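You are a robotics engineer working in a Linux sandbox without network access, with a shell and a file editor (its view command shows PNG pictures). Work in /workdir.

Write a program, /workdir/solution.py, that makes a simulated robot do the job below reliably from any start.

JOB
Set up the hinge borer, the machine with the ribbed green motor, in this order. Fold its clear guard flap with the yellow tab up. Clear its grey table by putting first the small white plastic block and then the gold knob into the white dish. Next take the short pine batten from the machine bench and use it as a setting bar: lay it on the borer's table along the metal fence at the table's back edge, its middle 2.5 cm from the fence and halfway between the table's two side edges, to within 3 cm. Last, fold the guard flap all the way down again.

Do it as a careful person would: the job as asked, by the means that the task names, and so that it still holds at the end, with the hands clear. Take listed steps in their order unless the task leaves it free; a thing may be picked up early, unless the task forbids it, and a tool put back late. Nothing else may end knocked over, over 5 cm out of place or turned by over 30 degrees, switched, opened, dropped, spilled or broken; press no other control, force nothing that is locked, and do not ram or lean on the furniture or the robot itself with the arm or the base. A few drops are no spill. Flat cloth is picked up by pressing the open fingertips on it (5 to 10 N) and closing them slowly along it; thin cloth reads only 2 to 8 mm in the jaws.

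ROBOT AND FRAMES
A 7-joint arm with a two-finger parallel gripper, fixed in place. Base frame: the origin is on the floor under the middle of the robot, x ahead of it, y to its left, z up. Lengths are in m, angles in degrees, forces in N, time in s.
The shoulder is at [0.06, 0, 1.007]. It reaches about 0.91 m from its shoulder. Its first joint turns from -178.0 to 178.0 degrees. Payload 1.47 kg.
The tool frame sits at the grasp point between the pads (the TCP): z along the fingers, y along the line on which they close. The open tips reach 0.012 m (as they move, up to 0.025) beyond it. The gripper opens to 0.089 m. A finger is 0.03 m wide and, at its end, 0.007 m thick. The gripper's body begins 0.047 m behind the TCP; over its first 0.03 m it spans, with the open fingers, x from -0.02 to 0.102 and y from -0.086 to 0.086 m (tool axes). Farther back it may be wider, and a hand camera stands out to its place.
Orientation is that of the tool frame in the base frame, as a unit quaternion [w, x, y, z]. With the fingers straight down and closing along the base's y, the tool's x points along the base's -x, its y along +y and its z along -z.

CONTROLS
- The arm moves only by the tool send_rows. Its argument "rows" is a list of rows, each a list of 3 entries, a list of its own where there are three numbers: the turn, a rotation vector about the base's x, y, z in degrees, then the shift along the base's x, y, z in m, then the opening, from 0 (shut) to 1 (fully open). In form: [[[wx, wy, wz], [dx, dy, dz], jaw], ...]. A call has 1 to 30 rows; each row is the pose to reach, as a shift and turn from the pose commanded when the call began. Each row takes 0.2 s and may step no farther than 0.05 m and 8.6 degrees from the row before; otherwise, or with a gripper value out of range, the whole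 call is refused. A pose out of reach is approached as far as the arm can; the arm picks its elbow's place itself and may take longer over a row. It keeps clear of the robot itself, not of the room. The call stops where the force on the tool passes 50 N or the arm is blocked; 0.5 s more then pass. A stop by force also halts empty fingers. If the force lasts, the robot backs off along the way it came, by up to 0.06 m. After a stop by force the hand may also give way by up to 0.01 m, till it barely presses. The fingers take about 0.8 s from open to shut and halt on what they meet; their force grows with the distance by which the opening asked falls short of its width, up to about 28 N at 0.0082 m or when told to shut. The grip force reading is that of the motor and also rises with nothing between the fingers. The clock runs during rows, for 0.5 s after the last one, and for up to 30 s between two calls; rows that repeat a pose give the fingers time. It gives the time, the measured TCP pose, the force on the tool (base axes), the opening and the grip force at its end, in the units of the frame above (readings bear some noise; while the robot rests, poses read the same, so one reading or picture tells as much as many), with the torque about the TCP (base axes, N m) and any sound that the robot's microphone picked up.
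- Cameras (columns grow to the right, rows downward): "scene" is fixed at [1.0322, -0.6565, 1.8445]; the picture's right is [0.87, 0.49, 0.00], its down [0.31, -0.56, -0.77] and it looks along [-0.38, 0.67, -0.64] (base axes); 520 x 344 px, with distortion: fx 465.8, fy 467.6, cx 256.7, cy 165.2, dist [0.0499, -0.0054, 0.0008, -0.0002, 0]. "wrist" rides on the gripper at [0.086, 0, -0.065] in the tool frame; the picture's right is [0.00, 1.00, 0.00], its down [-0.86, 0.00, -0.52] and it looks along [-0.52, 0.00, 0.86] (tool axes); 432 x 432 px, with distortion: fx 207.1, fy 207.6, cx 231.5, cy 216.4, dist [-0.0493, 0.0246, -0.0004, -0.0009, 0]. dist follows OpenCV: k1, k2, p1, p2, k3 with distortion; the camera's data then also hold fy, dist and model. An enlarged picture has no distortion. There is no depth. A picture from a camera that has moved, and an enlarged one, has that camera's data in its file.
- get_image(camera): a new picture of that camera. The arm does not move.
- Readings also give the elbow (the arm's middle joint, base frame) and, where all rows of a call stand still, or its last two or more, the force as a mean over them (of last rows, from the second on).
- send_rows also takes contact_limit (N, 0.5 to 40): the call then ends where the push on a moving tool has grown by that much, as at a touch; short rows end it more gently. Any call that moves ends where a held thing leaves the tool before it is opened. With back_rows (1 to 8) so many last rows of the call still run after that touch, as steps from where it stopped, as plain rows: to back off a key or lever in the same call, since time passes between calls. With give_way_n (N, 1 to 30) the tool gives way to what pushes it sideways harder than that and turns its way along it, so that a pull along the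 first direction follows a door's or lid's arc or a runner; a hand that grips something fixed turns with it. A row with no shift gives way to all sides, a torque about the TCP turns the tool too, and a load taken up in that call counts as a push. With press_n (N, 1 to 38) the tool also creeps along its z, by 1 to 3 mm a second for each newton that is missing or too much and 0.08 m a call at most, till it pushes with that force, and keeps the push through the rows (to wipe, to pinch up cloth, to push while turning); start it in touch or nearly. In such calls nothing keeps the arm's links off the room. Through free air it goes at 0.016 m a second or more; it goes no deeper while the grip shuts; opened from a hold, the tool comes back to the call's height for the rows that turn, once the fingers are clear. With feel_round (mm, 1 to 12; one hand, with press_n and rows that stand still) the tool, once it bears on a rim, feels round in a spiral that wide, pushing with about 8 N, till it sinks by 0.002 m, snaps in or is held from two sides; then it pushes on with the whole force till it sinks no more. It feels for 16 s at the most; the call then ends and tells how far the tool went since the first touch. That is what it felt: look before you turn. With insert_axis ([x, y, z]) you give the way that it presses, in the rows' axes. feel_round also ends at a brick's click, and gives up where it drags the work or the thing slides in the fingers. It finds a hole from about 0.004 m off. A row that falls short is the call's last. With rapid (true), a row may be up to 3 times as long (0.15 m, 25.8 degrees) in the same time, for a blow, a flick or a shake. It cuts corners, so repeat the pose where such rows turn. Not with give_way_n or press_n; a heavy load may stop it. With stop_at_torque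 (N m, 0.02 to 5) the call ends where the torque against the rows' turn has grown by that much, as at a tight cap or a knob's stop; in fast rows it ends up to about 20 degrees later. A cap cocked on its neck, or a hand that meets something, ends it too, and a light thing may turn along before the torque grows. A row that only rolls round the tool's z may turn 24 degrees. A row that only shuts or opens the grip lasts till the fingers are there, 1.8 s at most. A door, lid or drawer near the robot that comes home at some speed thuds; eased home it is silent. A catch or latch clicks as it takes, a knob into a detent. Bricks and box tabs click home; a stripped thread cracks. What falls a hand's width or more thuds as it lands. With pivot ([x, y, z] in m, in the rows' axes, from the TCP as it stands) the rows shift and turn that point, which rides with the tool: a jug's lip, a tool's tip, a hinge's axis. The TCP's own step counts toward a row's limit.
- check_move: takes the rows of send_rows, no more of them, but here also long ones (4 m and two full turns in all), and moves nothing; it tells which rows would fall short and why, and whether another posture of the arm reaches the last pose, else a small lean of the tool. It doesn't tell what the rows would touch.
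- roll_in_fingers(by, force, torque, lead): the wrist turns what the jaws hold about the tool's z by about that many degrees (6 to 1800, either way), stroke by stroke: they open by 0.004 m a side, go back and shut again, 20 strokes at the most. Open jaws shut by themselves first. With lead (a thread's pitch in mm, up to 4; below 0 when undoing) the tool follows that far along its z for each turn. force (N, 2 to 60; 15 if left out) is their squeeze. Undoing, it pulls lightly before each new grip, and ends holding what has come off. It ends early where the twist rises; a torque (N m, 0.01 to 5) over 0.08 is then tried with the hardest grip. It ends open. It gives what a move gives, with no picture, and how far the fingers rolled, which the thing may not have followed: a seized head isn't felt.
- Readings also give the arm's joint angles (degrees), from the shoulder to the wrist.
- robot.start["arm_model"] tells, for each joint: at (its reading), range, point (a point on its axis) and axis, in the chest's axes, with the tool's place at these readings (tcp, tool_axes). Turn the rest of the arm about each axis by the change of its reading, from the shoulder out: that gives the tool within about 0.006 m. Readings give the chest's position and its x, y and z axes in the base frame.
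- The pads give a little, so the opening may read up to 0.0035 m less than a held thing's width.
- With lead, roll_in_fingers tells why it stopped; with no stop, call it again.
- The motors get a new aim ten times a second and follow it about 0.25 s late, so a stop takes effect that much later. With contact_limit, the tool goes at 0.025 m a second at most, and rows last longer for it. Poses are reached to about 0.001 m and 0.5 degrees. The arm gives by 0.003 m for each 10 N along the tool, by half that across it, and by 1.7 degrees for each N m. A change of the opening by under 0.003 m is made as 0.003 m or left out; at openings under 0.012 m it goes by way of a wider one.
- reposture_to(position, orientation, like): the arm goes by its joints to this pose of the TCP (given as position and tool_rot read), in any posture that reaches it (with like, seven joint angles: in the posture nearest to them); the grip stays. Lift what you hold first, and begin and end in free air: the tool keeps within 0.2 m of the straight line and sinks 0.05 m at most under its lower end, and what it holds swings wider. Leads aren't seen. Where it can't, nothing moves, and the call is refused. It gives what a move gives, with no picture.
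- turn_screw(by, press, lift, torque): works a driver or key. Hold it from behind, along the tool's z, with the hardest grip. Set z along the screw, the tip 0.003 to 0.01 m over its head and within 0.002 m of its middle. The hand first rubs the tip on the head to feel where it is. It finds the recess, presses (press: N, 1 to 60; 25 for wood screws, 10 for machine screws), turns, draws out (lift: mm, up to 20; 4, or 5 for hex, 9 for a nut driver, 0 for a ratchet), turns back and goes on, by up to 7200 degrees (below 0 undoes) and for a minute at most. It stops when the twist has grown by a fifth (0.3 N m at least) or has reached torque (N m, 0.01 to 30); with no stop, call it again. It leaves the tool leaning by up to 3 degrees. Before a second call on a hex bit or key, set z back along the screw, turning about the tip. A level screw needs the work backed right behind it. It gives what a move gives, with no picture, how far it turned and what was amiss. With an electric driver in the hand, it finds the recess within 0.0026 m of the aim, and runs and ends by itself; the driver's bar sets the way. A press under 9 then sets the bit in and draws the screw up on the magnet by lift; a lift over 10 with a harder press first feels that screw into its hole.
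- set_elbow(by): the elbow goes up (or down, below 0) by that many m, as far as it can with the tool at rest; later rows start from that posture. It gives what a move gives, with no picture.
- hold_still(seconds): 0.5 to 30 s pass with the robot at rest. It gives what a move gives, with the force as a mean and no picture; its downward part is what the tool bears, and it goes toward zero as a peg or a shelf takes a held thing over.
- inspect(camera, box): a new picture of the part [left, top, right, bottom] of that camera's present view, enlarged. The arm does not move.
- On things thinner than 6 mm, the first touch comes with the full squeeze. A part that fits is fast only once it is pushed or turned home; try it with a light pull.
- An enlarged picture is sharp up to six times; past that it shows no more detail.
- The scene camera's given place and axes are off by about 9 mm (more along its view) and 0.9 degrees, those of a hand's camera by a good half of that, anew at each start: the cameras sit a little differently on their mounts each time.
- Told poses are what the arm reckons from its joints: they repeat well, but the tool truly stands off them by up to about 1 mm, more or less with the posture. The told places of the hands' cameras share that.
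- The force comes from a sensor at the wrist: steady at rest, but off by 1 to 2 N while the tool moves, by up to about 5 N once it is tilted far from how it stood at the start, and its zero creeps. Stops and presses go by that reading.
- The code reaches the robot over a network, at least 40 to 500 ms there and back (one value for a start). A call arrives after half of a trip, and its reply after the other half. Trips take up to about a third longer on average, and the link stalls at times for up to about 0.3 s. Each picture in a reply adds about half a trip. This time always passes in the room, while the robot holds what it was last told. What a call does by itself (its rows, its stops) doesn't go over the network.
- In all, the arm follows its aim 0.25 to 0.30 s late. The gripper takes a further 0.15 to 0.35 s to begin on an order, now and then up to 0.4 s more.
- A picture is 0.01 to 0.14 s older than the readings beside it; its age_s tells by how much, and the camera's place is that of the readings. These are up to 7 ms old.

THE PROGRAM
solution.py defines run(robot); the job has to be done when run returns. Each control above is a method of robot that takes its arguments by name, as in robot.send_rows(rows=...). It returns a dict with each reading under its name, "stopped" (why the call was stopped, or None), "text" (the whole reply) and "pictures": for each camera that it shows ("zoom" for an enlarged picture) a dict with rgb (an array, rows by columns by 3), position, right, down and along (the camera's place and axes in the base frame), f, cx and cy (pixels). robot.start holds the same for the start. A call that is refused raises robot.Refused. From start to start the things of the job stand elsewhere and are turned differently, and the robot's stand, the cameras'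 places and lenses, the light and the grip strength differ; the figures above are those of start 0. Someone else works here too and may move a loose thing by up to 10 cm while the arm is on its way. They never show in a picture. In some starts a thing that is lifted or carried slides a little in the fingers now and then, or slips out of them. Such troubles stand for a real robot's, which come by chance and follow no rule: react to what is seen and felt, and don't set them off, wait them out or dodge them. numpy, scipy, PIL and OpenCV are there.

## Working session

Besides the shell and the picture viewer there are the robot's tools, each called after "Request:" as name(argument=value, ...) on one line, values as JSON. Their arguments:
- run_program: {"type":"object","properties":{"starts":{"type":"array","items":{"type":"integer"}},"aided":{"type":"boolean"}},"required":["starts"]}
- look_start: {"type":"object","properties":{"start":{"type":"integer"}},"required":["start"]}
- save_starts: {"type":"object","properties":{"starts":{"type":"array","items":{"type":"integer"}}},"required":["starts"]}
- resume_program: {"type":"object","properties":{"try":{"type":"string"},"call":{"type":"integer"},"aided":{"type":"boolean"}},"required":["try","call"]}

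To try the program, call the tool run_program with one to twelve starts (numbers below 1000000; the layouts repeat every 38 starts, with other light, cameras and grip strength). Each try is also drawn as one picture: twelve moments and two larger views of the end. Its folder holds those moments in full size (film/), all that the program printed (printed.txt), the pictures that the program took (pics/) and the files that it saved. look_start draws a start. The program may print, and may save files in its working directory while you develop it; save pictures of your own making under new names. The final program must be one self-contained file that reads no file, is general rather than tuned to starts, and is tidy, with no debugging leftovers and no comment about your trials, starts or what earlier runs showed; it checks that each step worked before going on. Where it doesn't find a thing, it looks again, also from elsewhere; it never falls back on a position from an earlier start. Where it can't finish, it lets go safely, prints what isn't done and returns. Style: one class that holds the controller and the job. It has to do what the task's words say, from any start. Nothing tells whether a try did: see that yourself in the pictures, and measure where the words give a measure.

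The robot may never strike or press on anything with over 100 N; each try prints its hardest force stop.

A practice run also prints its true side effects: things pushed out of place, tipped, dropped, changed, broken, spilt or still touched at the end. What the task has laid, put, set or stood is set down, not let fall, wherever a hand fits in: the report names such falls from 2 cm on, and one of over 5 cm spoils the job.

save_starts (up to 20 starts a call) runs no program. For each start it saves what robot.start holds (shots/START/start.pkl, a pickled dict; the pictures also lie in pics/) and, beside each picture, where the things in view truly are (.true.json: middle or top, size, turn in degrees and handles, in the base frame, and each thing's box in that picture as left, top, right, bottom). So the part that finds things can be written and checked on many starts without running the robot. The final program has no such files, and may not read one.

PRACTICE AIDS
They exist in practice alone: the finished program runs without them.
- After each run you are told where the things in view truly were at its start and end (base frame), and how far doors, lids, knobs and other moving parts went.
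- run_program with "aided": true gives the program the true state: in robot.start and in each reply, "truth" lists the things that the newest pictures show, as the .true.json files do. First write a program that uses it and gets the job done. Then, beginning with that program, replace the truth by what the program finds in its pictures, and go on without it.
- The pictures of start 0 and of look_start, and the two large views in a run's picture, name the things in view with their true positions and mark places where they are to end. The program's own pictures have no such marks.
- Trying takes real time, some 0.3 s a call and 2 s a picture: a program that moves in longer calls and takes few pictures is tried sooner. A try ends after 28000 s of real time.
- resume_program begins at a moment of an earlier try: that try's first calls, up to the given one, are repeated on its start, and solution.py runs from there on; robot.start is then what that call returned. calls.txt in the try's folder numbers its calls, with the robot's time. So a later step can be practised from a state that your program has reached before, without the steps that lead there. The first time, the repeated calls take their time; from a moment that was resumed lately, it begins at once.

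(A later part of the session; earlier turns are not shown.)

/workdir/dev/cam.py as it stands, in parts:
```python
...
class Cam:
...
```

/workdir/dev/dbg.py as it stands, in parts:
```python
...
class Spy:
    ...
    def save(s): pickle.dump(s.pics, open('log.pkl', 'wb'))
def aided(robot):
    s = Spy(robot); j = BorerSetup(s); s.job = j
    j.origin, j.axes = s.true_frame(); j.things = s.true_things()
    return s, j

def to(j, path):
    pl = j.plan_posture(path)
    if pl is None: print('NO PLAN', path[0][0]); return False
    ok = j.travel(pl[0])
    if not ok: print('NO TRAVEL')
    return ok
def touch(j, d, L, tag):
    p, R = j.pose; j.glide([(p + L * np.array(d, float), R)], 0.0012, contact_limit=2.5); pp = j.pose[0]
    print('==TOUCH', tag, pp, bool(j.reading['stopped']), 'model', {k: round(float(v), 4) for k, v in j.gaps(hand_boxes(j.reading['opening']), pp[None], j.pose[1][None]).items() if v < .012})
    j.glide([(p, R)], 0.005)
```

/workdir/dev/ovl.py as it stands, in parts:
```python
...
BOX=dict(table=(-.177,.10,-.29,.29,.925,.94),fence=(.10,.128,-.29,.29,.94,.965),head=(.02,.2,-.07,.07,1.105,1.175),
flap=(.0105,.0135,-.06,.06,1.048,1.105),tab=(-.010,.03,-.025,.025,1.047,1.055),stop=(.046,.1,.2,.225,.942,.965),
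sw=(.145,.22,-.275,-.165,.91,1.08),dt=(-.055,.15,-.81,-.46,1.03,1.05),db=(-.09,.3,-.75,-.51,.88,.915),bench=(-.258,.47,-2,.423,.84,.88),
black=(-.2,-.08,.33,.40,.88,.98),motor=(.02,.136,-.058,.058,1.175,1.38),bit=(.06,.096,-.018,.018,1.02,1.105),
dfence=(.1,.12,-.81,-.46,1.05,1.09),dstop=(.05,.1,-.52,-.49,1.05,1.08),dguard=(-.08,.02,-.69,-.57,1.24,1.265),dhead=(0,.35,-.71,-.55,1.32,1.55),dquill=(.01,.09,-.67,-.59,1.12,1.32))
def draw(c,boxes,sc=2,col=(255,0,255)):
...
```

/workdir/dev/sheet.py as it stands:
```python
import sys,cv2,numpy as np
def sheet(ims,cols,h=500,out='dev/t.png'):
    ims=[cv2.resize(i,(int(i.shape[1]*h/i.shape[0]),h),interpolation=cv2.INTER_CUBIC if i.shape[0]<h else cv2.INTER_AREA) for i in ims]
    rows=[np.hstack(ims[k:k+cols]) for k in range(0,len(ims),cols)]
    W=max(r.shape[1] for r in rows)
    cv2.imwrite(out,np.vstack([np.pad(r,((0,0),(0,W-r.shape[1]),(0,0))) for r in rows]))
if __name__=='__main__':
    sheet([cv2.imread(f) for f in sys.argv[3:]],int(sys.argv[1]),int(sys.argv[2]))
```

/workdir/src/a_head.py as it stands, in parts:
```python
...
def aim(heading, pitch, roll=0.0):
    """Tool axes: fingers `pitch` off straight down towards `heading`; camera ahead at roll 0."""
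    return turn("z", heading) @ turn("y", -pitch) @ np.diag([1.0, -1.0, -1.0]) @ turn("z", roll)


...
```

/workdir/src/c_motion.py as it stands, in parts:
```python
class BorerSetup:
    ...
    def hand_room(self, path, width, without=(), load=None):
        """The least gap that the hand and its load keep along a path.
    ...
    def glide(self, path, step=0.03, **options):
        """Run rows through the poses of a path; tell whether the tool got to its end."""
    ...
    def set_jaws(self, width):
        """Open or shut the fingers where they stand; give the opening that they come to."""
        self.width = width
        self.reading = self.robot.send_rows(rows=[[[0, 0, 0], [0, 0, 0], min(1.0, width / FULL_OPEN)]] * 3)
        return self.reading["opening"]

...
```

Request:
run_program(starts=[16], aided=true)

```text
start 16: the program ran to its end; ended at 81 s after 37 calls; force stops 0; side effects: none; picture: runs/008_start16/film.png
truly, at the start (base frame, m): hinge borer guard middle [0.627, -0.05, 1.071], turned to -0.0 degrees (shut 0.0, open 100.0); corner block middle [0.582, -0.185, 0.95], turned 63.0 degrees; trinket dish middle [0.435, -0.6, 0.892], turned -146.0 degrees; door knob middle [0.579, 0.155, 0.952], turned -142.0 degrees; pine batten middle [0.487, -0.396, 0.894], turned 180.0 degrees; hinge borer table top [0.618, -0.05, 0.94], turned -90.0 degrees; hinge borer spindle middle [0.695, -0.05, 1.058], turned to 0.0 degrees (shut 0.0, open 360.0); hinge borer head middle [0.776, -0.05, 1.193], slid to -0.0 (shut 0.0, open 0.075)
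truly, at the end (base frame, m): hinge borer guard middle [0.627, -0.05, 1.071], turned to -0.0 degrees (shut 0.0, open 100.0); corner block middle [0.582, -0.185, 0.95], turned 63.0 degrees; trinket dish middle [0.435, -0.6, 0.892], turned -146.0 degrees; door knob middle [0.579, 0.155, 0.952], turned -142.0 degrees; pine batten middle [0.487, -0.396, 0.894], turned 180.0 degrees; hinge borer table top [0.618, -0.05, 0.94], turned -90.0 degrees; hinge borer spindle middle [0.695, -0.05, 1.058], turned to 0.0 degrees (shut 0.0, open 360.0); hinge borer head middle [0.776, -0.05, 1.193], slid to -0.0 (shut 0.0, open 0.075); spare bits drawer middle [0.546, -0.008, 0.75], slid to 0.0 (shut 0.0, open 0.338); hinge borer switch middle [0.746, -0.255, 1.004], turned to -0.0 degrees (shut 0.0, open 50.0)
truly, parts that move: hinge borer guard turns from 0 (shut) to 100 (open) degrees: -0 at the start, -0 to -0 on the way, -0 at the end; hinge borer spindle turns from 0 (shut) to 360 (open) degrees: 0 at the start, 0 to 0 on the way, 0 at the end; hinge borer head slides from 0 (shut) to 75 (open) mm: -0 at the start, -0 to -0 on the way, -0 at the end; hinge borer feed lever turns from 0 (shut) to 50 (open) degrees: -0 at the start, -0 to -0 on the way, -0 at the end; hinge borer switch turns from 0 (shut) to 50 (open) degrees: -0 at the start, -0 to -0 on the way, -0 at the end; spare bits drawer slides from 0 (shut) to 338 (open) mm: 0 at the start, 0 to 0 on the way, 0 at the end; pillar drill quill slides from 0 (shut) to 70 (open) mm: -0 at the start, -0 to -0 on the way, -0 at the end; pillar drill guard turns from 0 (shut) to 95 (open) degrees: 90 at the start, 90 to 90 on the way, 90 at the end
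NO PLAN [ 0.02 -0.13  1.06]
==TOUCH finger-head side [ 0.0394 -0.0973  1.131 ] True model {'head': -0.0008}
==TOUCH finger-head front [-0.0103  0.0005  1.1497] True model {'head': 0.0006}
==TOUCH cam-table 60 h=0.0501 [-0.06    0.0991  0.9904] True model {'table': 0.0012}
==TOUCH cam-table 90 h=0.1080 [-0.0598  0.0997  1.0479] True model {'table': 0.0007}
==TOUCH cam-table 111 h=0.1322 [-0.0598  0.1003  1.0715] True model {'table': -0.0}
```

```bash
cd /workdir; cat > dev/e5.py <<'E'
def run(robot):
    s,j=aided(robot); s.verbose=False
    A=np.array
    j.set_jaws(.01)
    def probe(pre,p,R,d,L,tag):
        path=[(A(pre),R),(A(p),R),(A(p)+L*A(d),R)]
        print(tag,'room',j.hand_room(path[:2],.01))
        if to(j,path):
            j.glide(path[:2],.01); touch(j,d,L,tag); j.glide(path[:1],.01); return True
    for R in (aim(50,100),aim(40,100),aim(55,95),aim(45,90)):
        if probe([-.01,-.14,1.05],[.035,-.072,1.055],R,[0,0,1],.035,'finger-head bottom'): break
    probe([-.05,-.0,.99],[.05,0,.99],aim(0,70,0),[0,0,1],.03,'x') if 0 else 0
    probe([-.0,-.13,.985],[.045,-.04,.985],aim(35,72,90),[1,1,1],.02,'cutter') if 0 else 0
    s.inspect(camera='wrist',box=[130,60,330,260])
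    if to(j,[(A([.02,-.2,.975]),aim(55,62,0))]):
        j.glide([(A([.02,-.2,.975]),aim(55,62,0))]); s.get_image(camera='wrist');s.inspect(camera='wrist',box=[100,0,330,150])
    if to(j,[(A([-.03,-.15,1.02]),aim(40,85,0))]):
        s.get_image(camera='wrist');s.inspect(camera='wrist',box=[100,0,360,200])
    if to(j,[(A([-.04,-.12,1.03]),aim(40,55,180))]):
        s.get_image(camera='wrist');s.inspect(camera='wrist',box=[130,160,330,360])
    s.save()
E
cat src/a_head.py src/c_motion.py dev/dbg.py dev/e5.py > solution.py
```

```text
(no output)
```

Request:
run_program(starts=[36], aided=true)

```text
start 36: the program ran to its end; ended at 39 s after 27 calls; force stops 0; side effects: none; picture: runs/009_start36/film.png
truly, at the start (base frame, m): hinge borer guard middle [0.576, 0.25, 1.071], turned to -0.0 degrees (shut 0.0, open 100.0); corner block middle [0.467, 0.136, 0.95], turned 104.0 degrees; trinket dish middle [0.414, -0.336, 0.892], turned -95.0 degrees; door knob middle [0.572, 0.436, 0.952], turned -58.0 degrees; pine batten middle [0.627, -0.178, 0.894], turned -180.0 degrees; hinge borer table top [0.567, 0.25, 0.94], turned -90.0 degrees
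truly, at the end (base frame, m): hinge borer guard middle [0.576, 0.25, 1.071], turned to -0.0 degrees (shut 0.0, open 100.0); corner block middle [0.467, 0.136, 0.95], turned 104.0 degrees; trinket dish middle [0.414, -0.336, 0.892], turned -95.0 degrees; door knob middle [0.572, 0.436, 0.952], turned -58.0 degrees; pine batten middle [0.627, -0.178, 0.894], turned -180.0 degrees; hinge borer table top [0.567, 0.25, 0.94], turned -90.0 degrees; hinge borer spindle middle [0.645, 0.25, 1.058], turned to 0.0 degrees (shut 0.0, open 360.0); hinge borer switch middle [0.696, 0.045, 1.004], turned to -0.0 degrees (shut 0.0, open 50.0); hinge borer head middle [0.726, 0.25, 1.193], slid to -0.0 (shut 0.0, open 0.075); spare bits drawer middle [0.496, 0.293, 0.75], slid to 0.0 (shut 0.0, open 0.338)
truly, parts that move: hinge borer guard turns from 0 (shut) to 100 (open) degrees: -0 at the start, -0 to -0 on the way, -0 at the end; hinge borer spindle turns from 0 (shut) to 360 (open) degrees: 0 at the start, 0 to 0 on the way, 0 at the end; hinge borer head slides from 0 (shut) to 75 (open) mm: -0 at the start, -0 to -0 on the way, -0 at the end; hinge borer switch turns from 0 (shut) to 50 (open) degrees: -0 at the start, -0 to -0 on the way, -0 at the end; spare bits drawer slides from 0 (shut) to 338 (open) mm: 0 at the start, 0 to 0 on the way, 0 at the end; edge tape drawer slides from 0 (shut) to 338 (open) mm: 0 at the start, 0 to 0 on the way, 0 at the end
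finger-head bottom room 0.0044610930788874644
NO TRAVEL
finger-head bottom room 0.00026603836735574653
==TOUCH finger-head bottom [ 0.035  -0.0727  1.0704] True model {'guard': 0.0}
```

```bash
cd /workdir; cat > dev/t.py <<'E'
from ovl import *
L=pickle.load(open('runs/009_start36/log.pkl','rb'))
B=[(.018,.2,-.069,.069,1.09,1.175),(.06,.096,-.018,.018,1.02,1.09),BOX['flap'],(-.009,.031,-.025,.025,1.047,1.055)]
sheet([draw(Cam(L[i]),B,1.5) for i in (2,4,6)],3,600)
E
python3 dev/t.py
```

```text
(no output)
```

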